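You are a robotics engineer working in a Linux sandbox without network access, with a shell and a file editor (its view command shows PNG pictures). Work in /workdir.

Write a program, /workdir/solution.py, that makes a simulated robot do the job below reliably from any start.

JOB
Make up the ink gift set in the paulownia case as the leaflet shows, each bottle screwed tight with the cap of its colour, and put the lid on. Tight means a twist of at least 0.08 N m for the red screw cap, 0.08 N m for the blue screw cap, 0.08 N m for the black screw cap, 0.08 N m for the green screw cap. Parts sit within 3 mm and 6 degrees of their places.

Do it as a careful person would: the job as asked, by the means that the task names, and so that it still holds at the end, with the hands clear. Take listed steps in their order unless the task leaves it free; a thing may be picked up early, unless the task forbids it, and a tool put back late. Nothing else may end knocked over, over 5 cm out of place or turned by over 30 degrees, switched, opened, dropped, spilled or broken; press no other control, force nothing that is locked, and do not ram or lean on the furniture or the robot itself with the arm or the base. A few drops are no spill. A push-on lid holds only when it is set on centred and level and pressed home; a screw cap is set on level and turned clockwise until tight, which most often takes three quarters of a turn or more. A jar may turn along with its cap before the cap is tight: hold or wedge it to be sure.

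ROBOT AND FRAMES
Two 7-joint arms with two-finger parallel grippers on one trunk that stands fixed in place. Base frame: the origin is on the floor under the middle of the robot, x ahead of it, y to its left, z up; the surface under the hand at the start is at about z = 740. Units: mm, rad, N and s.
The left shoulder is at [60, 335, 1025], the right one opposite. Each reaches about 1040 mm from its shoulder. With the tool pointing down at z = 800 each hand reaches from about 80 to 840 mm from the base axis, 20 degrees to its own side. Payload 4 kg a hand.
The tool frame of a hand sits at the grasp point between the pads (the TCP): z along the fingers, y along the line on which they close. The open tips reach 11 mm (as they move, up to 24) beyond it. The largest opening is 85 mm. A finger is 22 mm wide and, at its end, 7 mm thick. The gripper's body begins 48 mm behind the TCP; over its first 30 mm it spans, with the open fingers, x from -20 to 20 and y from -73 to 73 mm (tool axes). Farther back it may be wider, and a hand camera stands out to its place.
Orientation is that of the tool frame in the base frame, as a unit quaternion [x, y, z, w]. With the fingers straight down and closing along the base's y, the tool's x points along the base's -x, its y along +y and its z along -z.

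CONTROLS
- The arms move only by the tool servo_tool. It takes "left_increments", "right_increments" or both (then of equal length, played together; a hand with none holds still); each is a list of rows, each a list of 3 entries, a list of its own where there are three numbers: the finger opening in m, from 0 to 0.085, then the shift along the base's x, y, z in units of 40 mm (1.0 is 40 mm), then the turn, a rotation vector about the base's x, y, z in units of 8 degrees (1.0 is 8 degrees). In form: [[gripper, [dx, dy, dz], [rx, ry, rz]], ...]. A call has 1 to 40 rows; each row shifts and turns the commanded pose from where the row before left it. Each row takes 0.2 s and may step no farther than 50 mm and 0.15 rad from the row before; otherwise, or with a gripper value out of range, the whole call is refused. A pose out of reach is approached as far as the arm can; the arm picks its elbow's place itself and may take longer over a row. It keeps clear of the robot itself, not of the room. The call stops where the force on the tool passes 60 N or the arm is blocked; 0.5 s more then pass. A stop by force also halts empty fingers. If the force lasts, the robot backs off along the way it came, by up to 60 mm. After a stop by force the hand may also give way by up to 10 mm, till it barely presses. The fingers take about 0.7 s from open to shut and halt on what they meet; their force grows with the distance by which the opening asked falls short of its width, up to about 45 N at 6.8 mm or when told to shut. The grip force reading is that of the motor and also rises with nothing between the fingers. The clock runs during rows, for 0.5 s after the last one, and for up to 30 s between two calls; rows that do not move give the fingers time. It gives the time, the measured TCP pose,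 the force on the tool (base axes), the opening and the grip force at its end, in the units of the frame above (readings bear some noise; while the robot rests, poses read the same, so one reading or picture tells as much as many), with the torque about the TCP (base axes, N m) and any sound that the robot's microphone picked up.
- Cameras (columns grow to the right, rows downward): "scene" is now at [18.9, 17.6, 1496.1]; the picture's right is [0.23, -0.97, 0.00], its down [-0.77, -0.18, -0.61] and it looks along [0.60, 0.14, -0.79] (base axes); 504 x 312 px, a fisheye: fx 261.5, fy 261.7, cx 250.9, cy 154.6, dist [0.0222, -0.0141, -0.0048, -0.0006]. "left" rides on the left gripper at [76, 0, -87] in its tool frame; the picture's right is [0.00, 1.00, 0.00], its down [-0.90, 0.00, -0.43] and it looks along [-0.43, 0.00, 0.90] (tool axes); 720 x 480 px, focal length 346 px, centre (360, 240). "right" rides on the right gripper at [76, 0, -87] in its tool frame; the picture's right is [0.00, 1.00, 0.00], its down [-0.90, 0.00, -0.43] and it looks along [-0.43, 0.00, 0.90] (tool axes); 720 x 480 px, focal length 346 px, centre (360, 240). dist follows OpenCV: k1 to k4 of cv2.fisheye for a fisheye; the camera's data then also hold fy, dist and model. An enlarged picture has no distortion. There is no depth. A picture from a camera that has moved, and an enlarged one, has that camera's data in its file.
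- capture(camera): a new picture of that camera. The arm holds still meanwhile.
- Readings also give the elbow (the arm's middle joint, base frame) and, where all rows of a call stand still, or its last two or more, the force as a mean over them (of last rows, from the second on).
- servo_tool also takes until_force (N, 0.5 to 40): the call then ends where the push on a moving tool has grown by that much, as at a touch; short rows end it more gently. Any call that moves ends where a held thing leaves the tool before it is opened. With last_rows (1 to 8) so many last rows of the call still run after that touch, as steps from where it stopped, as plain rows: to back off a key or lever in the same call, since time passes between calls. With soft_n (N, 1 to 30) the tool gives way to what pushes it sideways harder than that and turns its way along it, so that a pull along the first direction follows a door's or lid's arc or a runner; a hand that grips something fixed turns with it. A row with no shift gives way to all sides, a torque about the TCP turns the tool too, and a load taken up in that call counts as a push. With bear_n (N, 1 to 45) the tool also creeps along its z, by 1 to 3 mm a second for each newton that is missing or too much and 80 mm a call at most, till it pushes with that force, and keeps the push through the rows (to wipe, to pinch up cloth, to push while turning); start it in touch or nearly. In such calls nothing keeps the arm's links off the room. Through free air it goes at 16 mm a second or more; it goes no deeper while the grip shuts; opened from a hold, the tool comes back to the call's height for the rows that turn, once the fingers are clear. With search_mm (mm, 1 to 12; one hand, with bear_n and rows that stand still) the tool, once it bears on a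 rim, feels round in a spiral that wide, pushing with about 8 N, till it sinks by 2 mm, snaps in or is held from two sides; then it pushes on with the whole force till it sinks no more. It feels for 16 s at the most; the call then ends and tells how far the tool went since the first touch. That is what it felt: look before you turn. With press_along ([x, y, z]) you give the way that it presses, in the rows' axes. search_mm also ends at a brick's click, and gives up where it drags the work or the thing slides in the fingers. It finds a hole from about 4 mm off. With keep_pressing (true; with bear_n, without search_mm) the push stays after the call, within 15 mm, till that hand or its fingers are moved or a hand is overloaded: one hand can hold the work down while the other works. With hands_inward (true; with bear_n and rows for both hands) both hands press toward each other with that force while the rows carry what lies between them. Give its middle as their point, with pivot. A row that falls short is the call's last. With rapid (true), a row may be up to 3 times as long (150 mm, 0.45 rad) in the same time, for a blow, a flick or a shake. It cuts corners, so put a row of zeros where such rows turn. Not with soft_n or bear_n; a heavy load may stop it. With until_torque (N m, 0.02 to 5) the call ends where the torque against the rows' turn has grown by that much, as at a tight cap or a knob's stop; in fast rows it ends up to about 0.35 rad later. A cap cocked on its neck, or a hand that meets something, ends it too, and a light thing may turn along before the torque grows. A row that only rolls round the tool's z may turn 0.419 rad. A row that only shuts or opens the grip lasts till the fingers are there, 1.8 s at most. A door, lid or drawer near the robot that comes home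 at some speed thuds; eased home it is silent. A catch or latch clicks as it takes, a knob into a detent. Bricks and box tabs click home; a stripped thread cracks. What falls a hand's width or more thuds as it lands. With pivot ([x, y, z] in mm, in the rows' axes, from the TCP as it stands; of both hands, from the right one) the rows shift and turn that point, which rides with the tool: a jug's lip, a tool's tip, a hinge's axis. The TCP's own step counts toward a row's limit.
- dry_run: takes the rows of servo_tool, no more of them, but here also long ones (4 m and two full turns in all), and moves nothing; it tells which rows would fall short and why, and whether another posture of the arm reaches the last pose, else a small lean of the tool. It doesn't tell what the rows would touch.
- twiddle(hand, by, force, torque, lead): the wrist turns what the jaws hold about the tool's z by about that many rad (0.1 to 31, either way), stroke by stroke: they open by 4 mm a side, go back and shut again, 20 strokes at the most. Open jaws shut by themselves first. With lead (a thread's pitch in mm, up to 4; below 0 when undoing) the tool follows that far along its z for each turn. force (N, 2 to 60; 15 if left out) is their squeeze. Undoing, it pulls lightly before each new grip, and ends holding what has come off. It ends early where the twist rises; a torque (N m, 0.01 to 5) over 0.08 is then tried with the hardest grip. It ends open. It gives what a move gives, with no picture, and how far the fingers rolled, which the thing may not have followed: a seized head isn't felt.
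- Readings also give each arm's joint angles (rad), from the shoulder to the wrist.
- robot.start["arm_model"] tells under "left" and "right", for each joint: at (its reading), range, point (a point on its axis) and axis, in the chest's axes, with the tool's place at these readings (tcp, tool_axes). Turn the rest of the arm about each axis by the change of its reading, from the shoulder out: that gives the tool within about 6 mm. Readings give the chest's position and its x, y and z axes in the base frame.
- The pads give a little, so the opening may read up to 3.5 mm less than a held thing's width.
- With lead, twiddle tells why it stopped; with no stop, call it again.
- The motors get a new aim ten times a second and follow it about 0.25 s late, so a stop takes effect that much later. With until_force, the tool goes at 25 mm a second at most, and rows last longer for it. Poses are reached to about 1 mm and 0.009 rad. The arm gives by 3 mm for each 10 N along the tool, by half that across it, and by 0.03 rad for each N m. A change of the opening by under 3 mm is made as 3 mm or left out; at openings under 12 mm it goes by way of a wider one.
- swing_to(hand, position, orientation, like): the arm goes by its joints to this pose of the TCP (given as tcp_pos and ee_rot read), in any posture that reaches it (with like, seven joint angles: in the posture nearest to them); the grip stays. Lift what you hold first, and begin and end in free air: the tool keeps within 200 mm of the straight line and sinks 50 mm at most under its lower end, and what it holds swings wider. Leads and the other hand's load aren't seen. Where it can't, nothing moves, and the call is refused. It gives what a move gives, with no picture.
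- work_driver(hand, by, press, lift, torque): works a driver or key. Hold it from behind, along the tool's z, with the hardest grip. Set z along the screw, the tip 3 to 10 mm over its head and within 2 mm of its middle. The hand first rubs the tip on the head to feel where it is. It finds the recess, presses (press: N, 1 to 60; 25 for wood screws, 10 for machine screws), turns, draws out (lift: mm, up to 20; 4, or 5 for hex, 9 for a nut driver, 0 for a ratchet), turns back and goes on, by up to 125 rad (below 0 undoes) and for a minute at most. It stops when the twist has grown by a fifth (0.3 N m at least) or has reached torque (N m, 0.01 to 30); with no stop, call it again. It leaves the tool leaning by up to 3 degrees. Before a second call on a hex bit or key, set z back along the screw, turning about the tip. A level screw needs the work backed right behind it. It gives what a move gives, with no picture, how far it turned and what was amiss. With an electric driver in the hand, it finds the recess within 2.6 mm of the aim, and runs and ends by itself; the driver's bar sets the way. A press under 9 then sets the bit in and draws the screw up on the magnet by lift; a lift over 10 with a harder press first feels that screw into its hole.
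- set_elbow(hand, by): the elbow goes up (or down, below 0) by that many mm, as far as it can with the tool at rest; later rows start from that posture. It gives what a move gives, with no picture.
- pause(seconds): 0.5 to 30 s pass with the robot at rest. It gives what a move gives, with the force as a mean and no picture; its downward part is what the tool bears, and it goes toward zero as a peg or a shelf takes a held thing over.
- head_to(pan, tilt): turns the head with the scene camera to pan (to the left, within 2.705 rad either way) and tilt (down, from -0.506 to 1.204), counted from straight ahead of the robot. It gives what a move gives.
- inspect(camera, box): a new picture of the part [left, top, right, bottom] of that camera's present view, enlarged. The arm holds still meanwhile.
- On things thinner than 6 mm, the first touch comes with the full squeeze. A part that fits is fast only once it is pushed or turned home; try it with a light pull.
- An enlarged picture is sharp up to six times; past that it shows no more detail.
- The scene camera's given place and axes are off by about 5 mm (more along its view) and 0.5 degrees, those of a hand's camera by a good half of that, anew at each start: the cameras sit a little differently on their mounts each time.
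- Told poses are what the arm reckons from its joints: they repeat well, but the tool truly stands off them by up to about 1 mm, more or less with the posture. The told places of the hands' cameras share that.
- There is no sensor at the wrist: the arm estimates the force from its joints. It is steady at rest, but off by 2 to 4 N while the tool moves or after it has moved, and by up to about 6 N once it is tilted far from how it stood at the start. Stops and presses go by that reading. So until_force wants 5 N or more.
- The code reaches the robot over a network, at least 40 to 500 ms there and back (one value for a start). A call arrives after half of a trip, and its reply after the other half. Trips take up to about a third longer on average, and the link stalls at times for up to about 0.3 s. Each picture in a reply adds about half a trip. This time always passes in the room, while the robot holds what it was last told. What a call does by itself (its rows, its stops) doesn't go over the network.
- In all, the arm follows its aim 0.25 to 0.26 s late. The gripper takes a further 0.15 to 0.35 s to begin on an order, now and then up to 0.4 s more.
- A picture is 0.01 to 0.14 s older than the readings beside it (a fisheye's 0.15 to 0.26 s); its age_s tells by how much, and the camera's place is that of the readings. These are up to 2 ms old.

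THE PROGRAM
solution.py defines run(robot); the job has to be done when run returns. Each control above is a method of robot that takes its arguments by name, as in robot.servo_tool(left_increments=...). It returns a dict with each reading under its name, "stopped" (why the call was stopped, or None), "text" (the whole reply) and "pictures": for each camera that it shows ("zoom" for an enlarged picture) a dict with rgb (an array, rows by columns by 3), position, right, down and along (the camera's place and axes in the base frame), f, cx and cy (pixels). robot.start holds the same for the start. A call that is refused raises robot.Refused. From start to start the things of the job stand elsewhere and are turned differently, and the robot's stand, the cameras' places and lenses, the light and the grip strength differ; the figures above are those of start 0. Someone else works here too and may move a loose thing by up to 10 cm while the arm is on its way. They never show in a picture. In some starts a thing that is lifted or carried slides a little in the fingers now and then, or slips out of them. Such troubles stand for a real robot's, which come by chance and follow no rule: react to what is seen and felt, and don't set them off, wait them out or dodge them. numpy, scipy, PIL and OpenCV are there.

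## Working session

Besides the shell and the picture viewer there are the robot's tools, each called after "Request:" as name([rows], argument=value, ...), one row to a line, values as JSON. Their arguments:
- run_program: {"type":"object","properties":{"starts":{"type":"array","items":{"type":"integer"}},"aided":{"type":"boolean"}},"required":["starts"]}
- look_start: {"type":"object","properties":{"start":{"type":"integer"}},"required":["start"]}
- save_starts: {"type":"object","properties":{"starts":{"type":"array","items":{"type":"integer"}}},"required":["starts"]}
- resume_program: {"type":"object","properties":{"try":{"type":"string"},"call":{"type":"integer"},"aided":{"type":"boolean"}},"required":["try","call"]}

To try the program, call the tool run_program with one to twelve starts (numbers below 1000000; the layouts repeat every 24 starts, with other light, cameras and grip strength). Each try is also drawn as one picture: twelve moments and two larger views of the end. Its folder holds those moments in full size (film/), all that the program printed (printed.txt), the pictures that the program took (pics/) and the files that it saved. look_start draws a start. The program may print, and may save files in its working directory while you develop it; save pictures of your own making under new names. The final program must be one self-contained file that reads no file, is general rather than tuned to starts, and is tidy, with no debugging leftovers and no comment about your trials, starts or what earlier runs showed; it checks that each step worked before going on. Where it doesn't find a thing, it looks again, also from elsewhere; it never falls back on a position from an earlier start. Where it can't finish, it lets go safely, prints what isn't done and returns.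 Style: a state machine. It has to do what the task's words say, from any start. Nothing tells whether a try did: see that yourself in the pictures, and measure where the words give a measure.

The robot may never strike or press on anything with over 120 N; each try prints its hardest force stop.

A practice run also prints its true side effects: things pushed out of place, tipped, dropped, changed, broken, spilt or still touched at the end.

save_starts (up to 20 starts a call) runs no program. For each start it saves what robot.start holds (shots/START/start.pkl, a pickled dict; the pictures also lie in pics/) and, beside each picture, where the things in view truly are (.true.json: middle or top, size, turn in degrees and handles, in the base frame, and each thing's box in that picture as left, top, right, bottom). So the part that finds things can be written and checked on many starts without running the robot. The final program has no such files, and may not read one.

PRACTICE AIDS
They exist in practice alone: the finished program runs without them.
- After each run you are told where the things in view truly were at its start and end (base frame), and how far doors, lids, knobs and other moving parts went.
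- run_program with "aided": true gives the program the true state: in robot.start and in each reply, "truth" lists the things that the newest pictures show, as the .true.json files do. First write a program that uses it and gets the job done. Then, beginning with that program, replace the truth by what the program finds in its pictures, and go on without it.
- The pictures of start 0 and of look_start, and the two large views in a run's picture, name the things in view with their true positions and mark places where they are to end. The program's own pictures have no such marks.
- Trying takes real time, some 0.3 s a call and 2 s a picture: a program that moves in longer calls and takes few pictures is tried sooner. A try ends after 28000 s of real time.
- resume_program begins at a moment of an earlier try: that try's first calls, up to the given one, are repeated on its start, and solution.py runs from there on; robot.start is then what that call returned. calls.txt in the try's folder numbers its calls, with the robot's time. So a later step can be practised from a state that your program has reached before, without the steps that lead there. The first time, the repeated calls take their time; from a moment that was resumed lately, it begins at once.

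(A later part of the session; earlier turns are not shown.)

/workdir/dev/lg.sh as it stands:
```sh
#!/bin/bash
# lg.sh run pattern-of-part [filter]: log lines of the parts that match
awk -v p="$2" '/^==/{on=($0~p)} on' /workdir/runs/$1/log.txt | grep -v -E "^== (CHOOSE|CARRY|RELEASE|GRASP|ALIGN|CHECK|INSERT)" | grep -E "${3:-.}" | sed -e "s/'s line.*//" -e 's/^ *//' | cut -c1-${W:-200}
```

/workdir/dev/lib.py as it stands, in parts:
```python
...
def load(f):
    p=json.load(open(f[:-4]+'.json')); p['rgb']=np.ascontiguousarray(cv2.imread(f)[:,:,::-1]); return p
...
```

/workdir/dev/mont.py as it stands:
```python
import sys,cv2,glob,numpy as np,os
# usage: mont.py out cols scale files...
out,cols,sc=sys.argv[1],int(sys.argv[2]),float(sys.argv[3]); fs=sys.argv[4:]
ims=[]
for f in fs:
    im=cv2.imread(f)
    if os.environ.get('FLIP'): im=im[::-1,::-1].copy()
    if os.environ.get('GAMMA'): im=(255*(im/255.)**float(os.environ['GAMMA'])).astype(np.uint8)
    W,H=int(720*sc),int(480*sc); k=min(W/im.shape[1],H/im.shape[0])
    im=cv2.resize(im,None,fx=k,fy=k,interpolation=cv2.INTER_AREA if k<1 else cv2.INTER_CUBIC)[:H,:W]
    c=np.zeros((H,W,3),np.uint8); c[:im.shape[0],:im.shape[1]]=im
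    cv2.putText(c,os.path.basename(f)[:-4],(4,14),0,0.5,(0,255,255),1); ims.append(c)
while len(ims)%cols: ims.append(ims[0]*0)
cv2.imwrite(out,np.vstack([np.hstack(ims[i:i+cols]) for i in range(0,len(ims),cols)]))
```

```bash
cd /workdir && grep -B4 -A3 WIDE runs/019_start8/log.txt | cut -c1-120 | tail -22; echo; grep -B7 "NOT TAKEN" runs/019_start20/log.txt | cut -c1-260; echo; W=150 dev/lg.sh 019_start9 " cup call" "locate cup|refine|==|grasp" | head -14; python3 dev/mont.py view/a.jpg 3 0.7 runs/019_start15/d421* runs/019_start15/d420* runs/019_start10/d431*
```

```text
   elbow right [82.9 -108.0 1381.8] -15.31 [0.13 0.08 -0.28 0.46 -0.05 -0.06]
   stopped in row 15 (right hand): FORCE's line, as far along as the tool got
   staged [310.4 0.25 738.9 -0.26 0.19 146.4] [-0.20 1.00 0.00]
== FIND lid call 967 t 1603
   WIDE [37.9, 328.0, 1445.1] [6.0, -596.1, 1345.9]
   elbow right [6.00 -596.1 1345.9] 61.41 [-0.42 -0.57 0.50 -0.36 0.03 -0.08]
   elbow right [20.9 -358.0 1442.9] 8.02 [-0.07 -0.21 -0.40 -0.36 0.03 0.03]
   locate lid 0.53/0.85 [311.3 0.47] 0.38/0.34 [390.6 -51.8] T:[0.31 0.47 -1.21] yaw 0.4 tilt 0

   locate green cap 0.73/0.90 [761.7 -280.5] T:[87.7 5.49 -18.2] yaw -90.0 tilt 0
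== GRASP green cap call 859 t 1678
   grasp right [761.7 -280.5 766.6] 0.00 [0.00 -0.00 0.00] True
   right hand out of reach, approached as far as the arm can: row 3 (row 3: joint 1, 7 at its end (1 is at the shoulder); short by 22.0 mm and 0.07 rad)
   refine [-0.19 -0.37 0.05 -0.00 -0.00 -0.00] 0.91 T:[87.5 5.12 -18.2] yaw -90.0 tilt 0 d354
   right hand out of reach, approached as far as the arm can: row 2 (row 2: joint 1, 7 at its end (1 is at the shoulder); short by 12.0 mm and 0.017 rad)
   right hand out of reach, approached as far as the arm can: row 2 (row 2: joint 1, 7 at its end (1 is at the shoulder); short by 12.0 mm and 0.035 rad)
   NOT TAKEN 17.60 [-1.30 -1.70 -0.50] [-5.48 -5.08 34.0 -0.92 -0.00 -3.78]

== FIND cup call 986 t 2115
locate cup 0.19/0.89 [754.7 38.1] T:[0.72 0.06 -0.37] yaw 35.0 tilt 0
== SEARCH cup call 996 t 2143
locate cup 0.36/0.88 [753.7 37.0] 0.16/0.10 [423.2 -568.9] T:[-0.27 -0.96 -0.34] yaw 35.0 tilt 0
== FIND cup call 1003 t 2157
locate cup 0.18/0.87 [754.9 38.0] T:[0.86 0.02 -0.27] yaw 35.0 tilt 0
== SEARCH cup call 1006 t 2169
locate cup 0.36/0.89 [753.7 36.9] 0.16/0.04 [288.4 -566.6] T:[-0.31 -1.09 -0.34] yaw 35.0 tilt 0
== FIND cup call 1013 t 2183
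locate cup 0.18/0.88 [754.9 38.0] T:[0.85 0.05 -0.32] yaw 35.0 tilt 0
== SEARCH cup call 1016 t 2194
locate cup 0.36/0.88 [753.7 36.9] 0.16/0.07 [437.2 -567.7] T:[-0.25 -1.10 -0.34] yaw 35.0 tilt 0
== FIND cup call 1023 t 2208
locate cup 0.18/0.37 [764.4 35.2] T:[10.4 -2.82 -0.30] yaw 35.0 tilt 0
```

View /workdir/view/a.jpg

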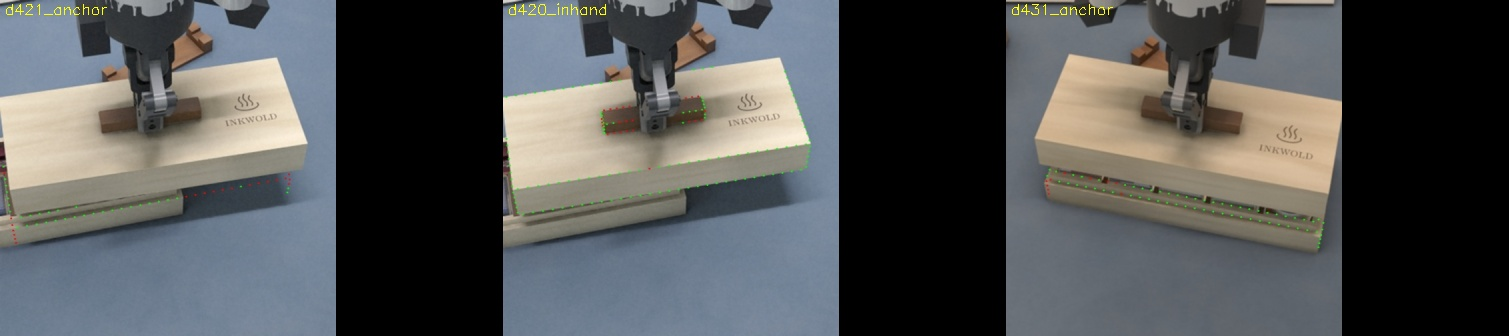

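```bash
cd /workdir && python3 - <<'E'
import pickle,numpy as np
s=pickle.load(open('shots/0/start.pkl','rb'))
for h in ('left','right'):
    m=s['arm_model'][h]
    for j in m['joints'] if 'joints' in m else []: print(h,{k:np.round(v,2).tolist() for k,v in j.items()})
    print([k for k in m])
E
grep -c "out of reach" runs/01[6-9]*/log.txt | grep -v ":0" | xargs; grep -h "out of reach" runs/019*/log.txt | sed 's/.*row [0-9]*: //' | sort | uniq -c | sort -rn | head; grep -B14 -A12 "NOT TAKEN" runs/019_start20/log.txt | grep -E "==|elbow|grasp|turn" | cut -c1-100
grep -h " rough" runs/019*/log.txt | awk '{printf "%.1f\n",$2}' | sort | uniq -c | xargs
grep -h " locate" runs/019*/log.txt | grep / | sed -E 's/ *locate (.*) ([0-9.]+)\/([0-9.]+) \[[^]]*\] [0-9.]+\/.*/\1|\2|\3/; s/ *locate (.*) ([0-9.]+)\/([0-9.]+) .*/\1|\2|\3/' | awk -F'|' '$2*$3<0.25||$3<0.62{print}' | sort | uniq | xargs -d'\n'
```

```text
['at', 'range', 'point', 'axis', 'slides', 'tcp', 'tool_axes']
['at', 'range', 'point', 'axis', 'slides', 'tcp', 'tool_axes']
runs/019_start10/log.txt:15 runs/019_start19/log.txt:12 runs/019_start20/log.txt:22 runs/019_start9/log.txt:3
     12 joint 3, 7 at its end (1 is at the shoulder); short by 2.0 mm and 0.122 rad)
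     12 joint 3, 7 at its end (1 is at the shoulder); short by 1.0 mm and 0.087 rad)
      7 joint 3, 7 at its end (1 is at the shoulder); short by 3.0 mm and 0.122 rad)
      4 joint 3, 7 at its end (1 is at the shoulder); short by 3.0 mm and 0.105 rad)
      2 joint 3, 7 at its end (1 is at the shoulder); short by 2.0 mm and 0.14 rad)
      2 joint 3, 7 at its end (1 is at the shoulder); short by 2.0 mm and 0.07 rad)
      1 joint 3, 7 at its end (1 is at the shoulder); short by 2.0 mm and 0.087 rad)
      1 joint 3, 7 at its end (1 is at the shoulder); short by 1.0 mm and 0.14 rad)
      1 joint 3, 7 at its end (1 is at the shoulder); short by 1.0 mm and 0.122 rad)
      1 joint 3, 7 at its end (1 is at the shoulder); short by 1.0 mm and 0.07 rad)
   elbow left [257.1 278.0 1393.9] -15.15 [0.16 0.16 -0.28 0.09 0.17 0.16]
   elbow left [150.8 268.8 1430.8] -18.16 [-0.33 0.09 -0.15 -0.01 -0.27 -0.19]
   elbow left [148.8 274.9 1433.1] -16.81 [-0.33 0.09 -0.15 -0.09 -0.20 -0.29]
   elbow right [344.9 -149.0 1276.1] -30.56 [-0.02 0.70 -0.90 -0.13 -0.10 -0.02]
   elbow right [351.1 -179.9 1290.0] -19.08 [-0.47 0.25 -0.70 -0.12 0.06 -0.02]
   elbow right [428.1 -250.9 1213.0] -34.33 [0.32 -0.38 0.30 0.01 0.11 0.06]
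   elbow right [427.1 -264.8 1220.0] -24.52 [0.22 0.05 -0.10 -0.00 0.00 0.06]
== GRASP green cap call 859 t 1678
   grasp right [761.7 -280.5 766.6] 0.00 [0.00 -0.00 0.00] True
== FIND green cap call 868 t 1693
   elbow right [424.0 -257.1 1223.9] -30.77 [6.47 4.58 -34.5 0.90 -0.22 3.43]
   elbow right [424.0 -258.9 1224.0] -29.60 [6.31 4.31 -34.1 0.90 -0.22 3.43]
== GRASP green cap call 871 t 1696
   grasp right [761.7 -280.5 766.6] 0.00 [0.00 -0.00 0.00] True
   elbow right [478.2 -285.0 1006.1] -170.59 [1.00 2.60 -22.4 0.46 0.12 1.49]
   elbow right [478.2 -285.0 1006.1] -170.61 [0.80 2.60 -22.9 0.46 0.12 1.49]
1 0.5 1 0.6 6 0.7 73 0.8 397 0.9 321 1.0
black bottle|0.48|0.60 black bottle|0.59|0.60 blue bottle|0.24|0.72 blue bottle|0.24|0.77 blue bottle|0.24|0.79 blue bottle|0.32|0.73 blue bottle|0.38|0.62 case|0.33|0.22 case|0.33|0.23 case|0.33|0.24 case|0.37|0.20 case|0.37|0.21 case|0.71|0.59 cup|0.18|0.37 cup|0.18|0.87 cup|0.18|0.88 cup|0.18|0.89 cup|0.19|0.89 cup|0.20|0.85 cup|0.20|0.88 cup|0.26|0.90 green bottle|0.45|0.57 pen bed|0.59|0.49 pen bed|0.63|0.40 pen bed|0.64|0.40 pen bed|0.64|0.41 pen bed|0.66|0.43 red bottle|0.51|0.59 red bottle|0.51|0.60 red bottle|0.51|0.61 red bottle|0.52|0.56 red bottle|0.52|0.57 red bottle|0.52|0.59 red bottle|0.53|0.57 red bottle|0.53|0.61 red bottle|0.54|0.60
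```

```bash
cd /workdir && python3 - <<'E'
import pickle,numpy as np
np.set_printoptions(precision=2,suppress=True,linewidth=170)
s=pickle.load(open('shots/0/start.pkl','rb'))
for h in ('left','right'):
    m=s['arm_model'][h]
    print(np.c_[m['at'],m['range'],m['point'],m['axis']]); print(m['tcp'],m['tool_axes'])
for k in range(0,24,3):
    s=pickle.load(open(f'shots/{k}/start.pkl','rb')); print(np.r_[s['left_joint angles'],s['right_joint angles']],s['right_elbow'])
E
cat dev/x_elbow.py
```

```text
[[   0.03   -3.05    3.05   60.    330.   -128.4     0.      0.     -1.  ]
 [   0.42   -2.2     2.2    60.2   335.4     0.      0.03    1.      0.  ]
 [  -0.73   -3.05    3.05  146.4   339.    192.      0.41   -0.01    0.91]
 [   1.45    0.03    2.53  228.4   331.7   385.7     0.63    0.73   -0.27]
 [   0.28   -3.05    3.05  371.3   184.6   347.5     0.7    -0.68   -0.19]
 [   1.38   -2.04    2.04  445.8   112.1   327.2     0.7     0.72   -0.  ]
 [   2.37   -3.05    3.05  445.8   111.7   159.8     0.     -0.     -1.  ]]
[445.9, 111.4, 17.7] [[-1.0, 0.0013, -0.0008], [0.0013, 1.0, -0.0019], [0.0008, -0.0019, -1.0]]
[[  -0.71   -3.05    3.05   60.   -330.   -128.4     0.      0.      1.  ]
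 [   0.58   -2.2     2.2    56.5  -334.1     0.      0.65    0.76    0.  ]
 [  -1.42   -3.05    3.05  139.8  -414.7   175.7    -0.42    0.36   -0.83]
 [   1.49    0.03    2.53  224.   -486.3   354.8    -0.52    0.66    0.54]
 [   0.57   -3.05    3.05  382.1  -350.5   354.2    -0.78   -0.63    0.02]
 [   1.55   -2.04    2.04  464.1  -283.4   352.2    -0.63    0.78    0.  ]
 [   2.45   -3.05    3.05  463.9  -283.1   184.7     0.     -0.      1.  ]]
[463.9, -282.9, 42.7] [[-1.0, 0.0041, 0.0005], [0.0041, 1.0, 0.0013], [-0.0005, 0.0013, -1.0]]
[ 0.03  0.42 -0.73  1.45  0.28  1.38  2.37 -0.71  0.58 -1.42  1.49  0.57  1.55  2.45] [224.0, -486.0, 1380.1]
[-0.1   0.26 -0.65  1.52  0.15  1.41  2.59 -0.72  0.64 -1.45  1.55  0.63  1.51  2.4 ] [237.0, -500.2, 1367.0]
[ 0.37  0.58  1.03  1.42 -0.49  1.42 -2.48  0.15  0.61 -0.57  1.18  0.32  1.44  2.46] [296.0, -301.1, 1372.1]
[-0.54  0.43 -1.02  1.5   0.37  1.42  2.64  0.64  0.29 -0.14  1.5   0.04  1.34  2.36] [161.0, -262.0, 1428.0]
[-0.69  0.43 -1.17  1.5   0.39  1.47  2.66  0.19  0.35 -0.46  1.39  0.15  1.44  2.5 ] [198.9, -309.9, 1421.0]
[ 0.27  0.37 -0.41  1.3   0.14  1.5   2.48  0.53  0.45  0.94  1.51 -0.37  1.37 -2.69] [226.0, -242.9, 1402.1]
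[-0.09  0.46 -0.63  1.34  0.27  1.43  2.62 -0.3   0.49 -0.91  1.37  0.38  1.46  2.55] [242.0, -394.9, 1399.0]
[-0.11  0.39 -0.5   1.48  0.19  1.32  2.74 -0.54  0.58 -1.24  1.48  0.55  1.47  2.43] [250.1, -453.9, 1379.2]
def _main(robot):
    job=Job(robot); L,R=job.hands
    def rep(tag,h):
        r=robot.pause(seconds=0.5); e=np.array(r[h.name+'_elbow']); w=carry(h.pose,WRIST); ax=unit(w-h.shoulder); d=e-h.shoulder; d-=ax*(d@ax)
        out=np.cross(UP,ax)*h.side; sw=np.arctan2(d@unit(out),d[2])/DEG
        _say(tag,h.name,'elbow',e,'swivel out',float(sw),'r',float(norm(d)),np.array(r[h.name+'_joint angles']))
        return r
    for h in (L,R): rep('start',h); h.park(); rep('park',h)
    h=L; job.hand=h
    for p,y in (((530,0,850),150),((660,80,850),-20),((660,80,850),-40),((530,-50,850),150),((700,300,850),270),((530,-50,850),180),((400,340,850),20),((530,-50,850),90)):
        job.travel(pointing_down(p,y*DEG)); rep(f'{p} {y}',h)
    for by in (-60,-60,60):
        r=robot.set_elbow(hand='left',by=by); trace('text',r); h.read(r); rep(f'elbow {by}',h); _say(h.pose@inverse(h.aim))
    for p,y in (((530,-50,830),90),((530,-50,850),180),((530,100,850),180)):
        job.travel(pointing_down(p,y*DEG)); rep(f'{p} {y}',h)
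    q=Rotation.from_matrix(h.aim[:3,:3]).as_quat().tolist()
    r=robot.swing_to(hand='left',position=h.aim[:3,3].tolist(),orientation=q,like=robot.start['left_joint angles']); trace('text',r); h.read(r); rep('swing',h)
    _say(robot.start['arm_model']['left'])
_run=_main
```

```bash
cd /workdir && ls && wc -l src/* dev/*.py dev/*.sh && cat src/00* src/10* src/20*
```

```text
__pycache__
dev
pics
runs
shots
solution.py
src
src_017
start0
view
   185 src/10_geometry.py
   172 src/20_things.py
   191 src/30_seeing.py
   123 src/35_colours.py
    39 src/37_marks.py
   118 src/40_scene.py
   248 src/50_hand.py
    85 src/60_plan.py
   541 src/70_job.py
    18 dev/_resume.py
    23 dev/base_explore.py
    83 dev/debug.py
     5 dev/ed.py
    59 dev/fitcase.py
    56 dev/fitgen.py
    21 dev/layout.py
    77 dev/lib.py
    14 dev/mont.py
    17 dev/montage0.py
    15 dev/reach.py
    33 dev/stats.py
    11 dev/t2.py
    12 dev/t3.py
    14 dev/t_cal.py
    43 dev/t_dims.py
     6 dev/t_glint.py
    11 dev/t_leaf.py
    17 dev/t_lid.py
     9 dev/t_pen.py
    14 dev/t_refine.py
    21 dev/t_search.py
    17 dev/t_seat.py
    28 dev/t_slide.py
    11 dev/t_survey.py
    36 dev/v0.py
    19 dev/x_elbow.py
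    32 dev/x_screw.py
    25 dev/x_screw2.py
     2 dev/x_stop.py
     2 dev/x_until_cup.py
     3 dev/build.sh
     3 dev/lg.sh
    28 dev/resume.sh
    22 dev/sum.sh
  2509 total
import collections
import dataclasses
import enum
import functools
import itertools

import cv2
import numpy as np
from scipy import ndimage, optimize
from scipy.spatial import cKDTree
from scipy.spatial.transform import Rotation

UP = np.array([0.0, 0.0, 1.0])
DEG = np.pi / 180


# ---------------------------------------------------------------- geometry

def frame(position=(0, 0, 0), rotvec=(0, 0, 0)):
    """A 4 x 4 pose from a position and a rotation vector."""
    pose = np.eye(4)
    pose[:3, :3] = Rotation.from_rotvec(rotvec).as_matrix()
    pose[:3, 3] = position
    return pose


def upright(x, y, z, yaw=0.0):
    return frame((x, y, z), (0, 0, yaw))


def inverse(pose):
    out = np.eye(4)
    out[:3, :3] = pose[:3, :3].T
    out[:3, 3] = -pose[:3, :3].T @ pose[:3, 3]
    return out


def carry(pose, points):
    """Points given in the frame `pose`, expressed in its parent frame."""
    return np.asarray(points, float) @ pose[:3, :3].T + pose[:3, 3]


def shifted(pose, shift):
    return frame(shift) @ pose


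def turned(pose, rotvec, about):
    """The pose turned by a rotation vector (parent axes) about a point."""
    return frame(about) @ frame(rotvec=rotvec) @ frame(-np.asarray(about, float)) @ pose


def rotvec_of(pose):
    return Rotation.from_matrix(pose[:3, :3]).as_rotvec()


def yaw_of(pose):
    return np.arctan2(pose[1, 0] - pose[0, 1], pose[0, 0] + pose[1, 1])


def tilt_of(pose):
    return np.arccos(np.clip(pose[2, 2], -1, 1))


def wrap(angle, period=2 * np.pi):
    return (angle + period / 2) % period - period / 2


def norm(vectors):
    return np.linalg.norm(vectors, axis=-1)


def unit(vectors):
    return vectors / np.maximum(norm(vectors), 1e-9)[..., None]


def grid(*axes):
    """All combinations of the given values, one to a row."""
    return np.stack(np.meshgrid(*axes, indexing="ij"), -1).reshape(-1, len(axes))


def spread(reach, step):
    """Values from -reach to reach that include zero."""
    count = int(np.ceil(reach / step))
    return np.linspace(-reach, reach, 2 * count + 1)


class Shape:
    """A rigid thing: boxes and upright cylinders that fill it, and points on its edges."""

    def __init__(self):
        self.boxes, self.cylinders, self.flanks = [], [], []
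        self.points, self.tangents = np.zeros((0, 3)), np.zeros((0, 3))

    def _add(self, points, tangents):
        self.points = np.vstack([self.points, points])
        self.tangents = np.vstack([self.tangents, np.broadcast_to(tangents, points.shape)])
        return self

    def line(self, start, end, count):
        start, end = np.array(start, float), np.array(end, float)
        along = (np.arange(count)[:, None] + 0.5) / count
        return self._add(start + along * (end - start), unit(end - start))

    def rectangle(self, xs, ys, z, counts):
        for y in ys:
            self.line((xs[0], y, z), (xs[1], y, z), counts[0])
        for x in xs:
            self.line((x, ys[0], z), (x, ys[1], z), counts[1])
        return self

    def posts(self, xs, ys, zs, count):
        for x, y in itertools.product(xs, ys):
            self.line((x, y, zs[0]), (x, y, zs[1]), count)
        return self

    def ring(self, radius, z, count, x=0.0, y=0.0):
        angle = np.arange(count) * 2 * np.pi / count
        cos, sin, zero = np.cos(angle), np.sin(angle), np.zeros(count)
        return self._add(np.c_[x + radius * cos, y + radius * sin, zero + z], np.c_[-sin, cos, zero])

    def box(self, xs, ys, zs, counts=None):
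        """A solid box; with counts, also its twelve edges."""
        self.boxes.append(np.sort(np.array([xs, ys, zs], float)).T)
        if counts:
            for z in zs:
                self.rectangle(xs, ys, z, counts)
            self.posts(xs, ys, zs, counts[2])
        return self

    def cylinder(self, radius, zs, count=0):
        """A solid cylinder on the z axis; with count, also the outline of its flanks."""
        self.cylinders.append((radius, *zs))
        if count:
            self.flanks.append((radius, np.linspace(*zs, 2 * count + 1)[1::2]))
        return self

    def edges(self, eye):
        """Edge points and their tangents that the shape itself doesn't hide from the eye."""
        points, tangents = [self.points], [self.tangents]
        for radius, heights in self.flanks:
            half = np.arccos(min(1.0, radius / max(norm(eye[:2]), 1e-6)))
            for angle in np.arctan2(eye[1], eye[0]) + np.array([-half, half]):
                points.append(grid([radius * np.cos(angle)], [radius * np.sin(angle)], heights))
                tangents.append(np.tile(UP, (len(heights), 1)))
        points, tangents = np.vstack(points), np.vstack(tangents)
        seen = ~self.hides(points, eye, -0.05)
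        return points[seen], tangents[seen]

    def hides(self, points, eye, margin):
        """Which lines of sight from the eye to the points cross the shape grown by margin."""
        ray = eye - points
        ray = np.where(np.abs(ray) < 1e-9, 1e-9, ray)
        hidden = np.zeros(len(points), bool)
        for low, high in self.boxes:
            a, b = (low - margin - points) / ray, (high + margin - points) / ray
            enter, leave = np.minimum(a, b).max(1), np.maximum(a, b).min(1)
            hidden |= np.maximum(enter, 0) < np.minimum(leave, 1)
        for radius, low, high in self.cylinders:
            a, b = ((z - points[:, 2]) / ray[:, 2] for z in (low - margin, high + margin))
            square = (ray[:, :2] ** 2).sum(1)
            middle = -(points[:, :2] * ray[:, :2]).sum(1) / square
            room = middle ** 2 - ((points[:, :2] ** 2).sum(1) - (radius + margin) ** 2) / square
            half = np.sqrt(np.maximum(room, 0))
            enter = np.maximum(np.minimum(a, b), middle - half)
            leave = np.minimum(np.maximum(a, b), middle + half)
            hidden |= np.maximum(enter, 0) < np.minimum(leave, 1)
        return hidden

    def distance(self, points):
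        """The signed distance of points from the shape."""
        excess = [np.maximum(low - points, points - high) for low, high in self.boxes]
        excess += [np.stack([norm(points[..., :2]) - radius,
                             np.maximum(low - points[..., 2], points[..., 2] - high)], -1)
                   for radius, low, high in self.cylinders]
        return np.min([norm(np.maximum(e, 0)) + np.minimum(e.max(-1), 0) for e in excess], 0)

    def hull(self):
        """Points that span the shape: the corners of its boxes and rings on its cylinders."""
        rings = Shape()
        for radius, *heights in self.cylinders:
            for height in heights:
                rings.ring(radius, height, 16)
        return np.vstack([rings.points, *(grid(*box.T) for box in self.boxes)])


# ---------------------------------------------------------------- the things (mm)
# Each has its origin in the middle of its foot and its length along x.

TABLE = 740.0
FLOOR, LEDGE, RIM = 5.0, 28.0, 36.0
CELL_Y, LONG_GROOVE_Y, BED_Y = -20.0, 4.5, 24.5
CELLS = (-98.0, -49.0, 0.0, 49.0, 98.0)
GROOVES = (-73.5, -24.5, 24.5, 73.5)
PEN_AXIS = 4.0


def both(half, middle=0.0):
    return (middle - half, middle + half)


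def case_shape(dividers=0):
    """The case with so many short dividers in it; they show best where it stands lengthwise."""
    shape = Shape().box(both(130), both(52), (0, FLOOR))
    shape.rectangle(both(130), both(52), LEDGE, (30, 14)).posts(both(130), both(52), (0, LEDGE), 4)
    shape.rectangle(both(125), both(47), RIM, (30, 14)).rectangle(both(120), both(42), RIM, (30, 14))
    for sign in (-1, 1):
        for length, width, height in ((125, 47, RIM), (130, 52, LEDGE)):
            shape.box(both(length), (sign * 42, sign * width), (0, height))
            shape.box((sign * 120, sign * length), both(width), (0, height))
    shape.posts(both(120), both(2.8, LONG_GROOVE_Y), (12, RIM), 4)
    for groove, cell in zip(GROOVES, CELLS):
        shape.posts(both(2.8, groove), [-42], (12, RIM), 3).ring(8.9, FLOOR, 16, cell, -16)
    for groove in GROOVES[:dividers]:
        xs, ys = both(2.5, groove), both(22, CELL_Y)
        shape.box(xs, ys, (FLOOR, FLOOR + 30)).rectangle(xs, ys, FLOOR + 30, (0, 8))
    return shape


def divider_shape(half, count, grooves=()):
    shape = Shape().box(both(half), both(2.5), (0, 30)).posts(both(half), both(2.5), (2, 30), 12)
    shape.rectangle(both(half), both(2.5), 30, (count, 3)).rectangle(both(half - 2), both(2.5), 0, (count, 0))
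    for groove in grooves:
        shape.posts(both(2.8, groove), [-2.5], (0, 30), 4)
    return shape


def bed_shape():
    shape = Shape().box(both(119), both(16.5), (0, 12))
    shape.rectangle(both(119), both(16.5), 0, (20, 4)).posts(both(119), both(16.5), (0, 24), 4)
    shape.rectangle((-8, 22), both(16.5), 12, (6, 0)).posts((-8, 22), both(16.5), (12, 24), 2)
    for sign, gap in ((-1, -8), (1, 22)):
        shape.rectangle((gap, sign * 119), both(16.5), 24, (16, 8))
        shape.rectangle((gap, sign * 82), both(6.5), 24, (10, 3))
        shape.box((gap, sign * 119), both(16.5), (0, 24))
    return shape


def rest_shape():
    shape = Shape().box(both(60), both(16), (0, 5)).rectangle(both(48), both(16), 5, (20, 0))
    for along, across in itertools.product((-1, 1), repeat=2):
        xs, ys = (along * 48, along * 60), (across * 5.7, across * 16)
        shape.box(xs, ys, (0, 18)).rectangle(xs, ys, 18, (3, 3))
    return shape.posts(both(60), both(16), (0, 18), 3)


def bottle_shape():
    body, shoulder = both(21.3), both(17.7)
    shape = Shape().box(body, body, (1.3, 31.8), (10, 10, 4)).box(shoulder, shoulder, (0, 35.2))
    return shape.rectangle(shoulder, shoulder, 35.2, (10, 10)).ring(8.4, 50, 36).cylinder(10, (35, 49.9))


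def cup_shape():
    shape = Shape().ring(20.9, 47.8, 36).ring(18.5, 47.8, 36).ring(21, 36, 24).ring(21, 40.3, 24)
    return shape.ring(19.5, 1.8, 24).cylinder(21, (8, 47.5), 8).cylinder(18, (0, 8))


def leaflet_shape():
    """Its foot as a solid, and lines over all of its leaning face."""
    shape = Shape().box(both(210), (0, 30), (0, 40))
    for height in range(0, 280, 20):
        shape.line((-215, 0.5 * height, height), (215, 0.5 * height, height), 30)
    return shape


def lid_shape():
    shape = Shape().box(both(130), both(52), (0, 38), (30, 14, 5))
    return shape.box(both(45), both(8), (38, 52), (16, 4, 3))


@dataclasses.dataclass(eq=False)
class Kind:
    """What a sort of thing looks like and how it is handled."""

    shape: Shape
    sides: int = 2            # yaws in a full turn at which its outline is the same; 0 if round
    width: float = 0.0        # between the pads
    tips: float = 0.0         # height of the finger tips over its foot in a grip
    spots: tuple = (0.0,)     # where along its length it may be gripped
    entry: float = 31.0       # height over its place at which it meets the case
    drop: float = 0.0         # height over its place at which the fingers have no more room

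    def yaws(self):
        return np.arange(0, 360 / self.sides, 3 * self.sides) * DEG if self.sides else np.zeros(1)


CASE = Kind(case_shape())
LEAFLET = Kind(leaflet_shape())
RACK = Kind(Shape().box(both(131.5), both(46), (0, 17), (30, 12, 3)))
REST = Kind(rest_shape())
LONG_DIVIDER = Kind(divider_shape(122, 44, GROOVES), width=5, tips=14)
SHORT_DIVIDER = Kind(divider_shape(24, 28), width=5, tips=14)
BED = Kind(bed_shape(), width=33, tips=16, spots=(-22, 36), drop=16)
PEN = Kind(Shape().box(both(79), both(4), (0, 8)), width=7, tips=-4, spots=(7,), entry=17, drop=9)
BOTTLE = Kind(bottle_shape(), sides=4, width=20, tips=36.5)
CAP = Kind(Shape().ring(12.1, 15.8, 48).ring(12.4, 0, 32).cylinder(12.4, (0, 15.5), 4),
           sides=0, width=25, tips=3, entry=12, drop=6)
CUP = Kind(cup_shape(), sides=0, width=42, tips=34)
LID = Kind(lid_shape(), width=16, tips=40, entry=8)
DIVIDERS = (LONG_DIVIDER, SHORT_DIVIDER)


@dataclasses.dataclass(eq=False)
class Thing:
    name: str
    kind: Kind
    colours: tuple
    place: np.ndarray = None  # where it belongs, in the frame of the case
    pose: np.ndarray = None   # where it was last seen
    packed: bool = False

    @property
    def shape(self):
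        return self.kind.shape

    @property
    def position(self):
        return self.pose[:3, 3]


def parts_in_order():
    """The parts in the order of the leaflet."""
    wood, inks = ("brown wood",), [("red", "wine"), ("blue",), ("black",), ("green",)]
    return [
        Thing("long divider", LONG_DIVIDER, wood, upright(0, LONG_GROOVE_Y, FLOOR)),
        *(Thing(f"short divider {number}", SHORT_DIVIDER, wood, upright(x, CELL_Y, FLOOR, 90 * DEG))
          for number, x in enumerate(GROOVES, 1)),
        Thing("pen bed", BED, ("wine", "red"), upright(0, BED_Y, FLOOR)),
        Thing("pen", PEN, (), upright(0, BED_Y, FLOOR + 18)),
        *(Thing(f"{ink[0]} bottle", BOTTLE, ink, upright(x, CELL_Y, FLOOR)) for ink, x in zip(inks, CELLS)),
        *(Thing(f"{ink[0]} cap", CAP, ink, upright(x, CELL_Y, FLOOR + 38.5)) for ink, x in zip(inks, CELLS)),
        Thing("cup", CUP, ("white",), upright(CELLS[-1], CELL_Y, FLOOR)),
        Thing("lid", LID, ("pale wood", "white"), upright(0, 0, LEDGE)),
    ]


def finger_reach(opening):
    """How far the finger tips stand beyond the TCP."""
    return float(np.interp(opening, (0, 12, 25, 43, 60, 85), (23.8, 24.1, 23.6, 21.8, 18.7, 11.0)))


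def gripper_shape(opening):
    """The gripper in the tool frame."""
    shape, half, tip = Shape(), opening / 2, finger_reach(opening)
    for sign in (-1, 1):
        shape.box(both(11), (sign * half, sign * (half + 7)), (tip - 7, tip))
        shape.box(both(11), (sign * half, sign * (half + 13.5)), (tip - 40, tip - 6))
        shape.box(both(15), (sign * half / 2, sign * (half + 33)), (tip - 55, tip - 40))
        shape.box(both(14), (0, sign * (half / 2 + 50)), (tip - 95, tip - 55))
        shape.box(both(19), (0, sign * (half / 2 + 30)), (tip - 72, tip - 45))
    return shape.box(both(20), both(42), (-90, -48))


def hand_shape(opening):
    """The gripper with its camera and the wrist."""
    return gripper_shape(opening).box((45, 105), both(50), (-135, -80)).cylinder(46, (-350, -75))

cat: 'src/00*': No such file or directory
```

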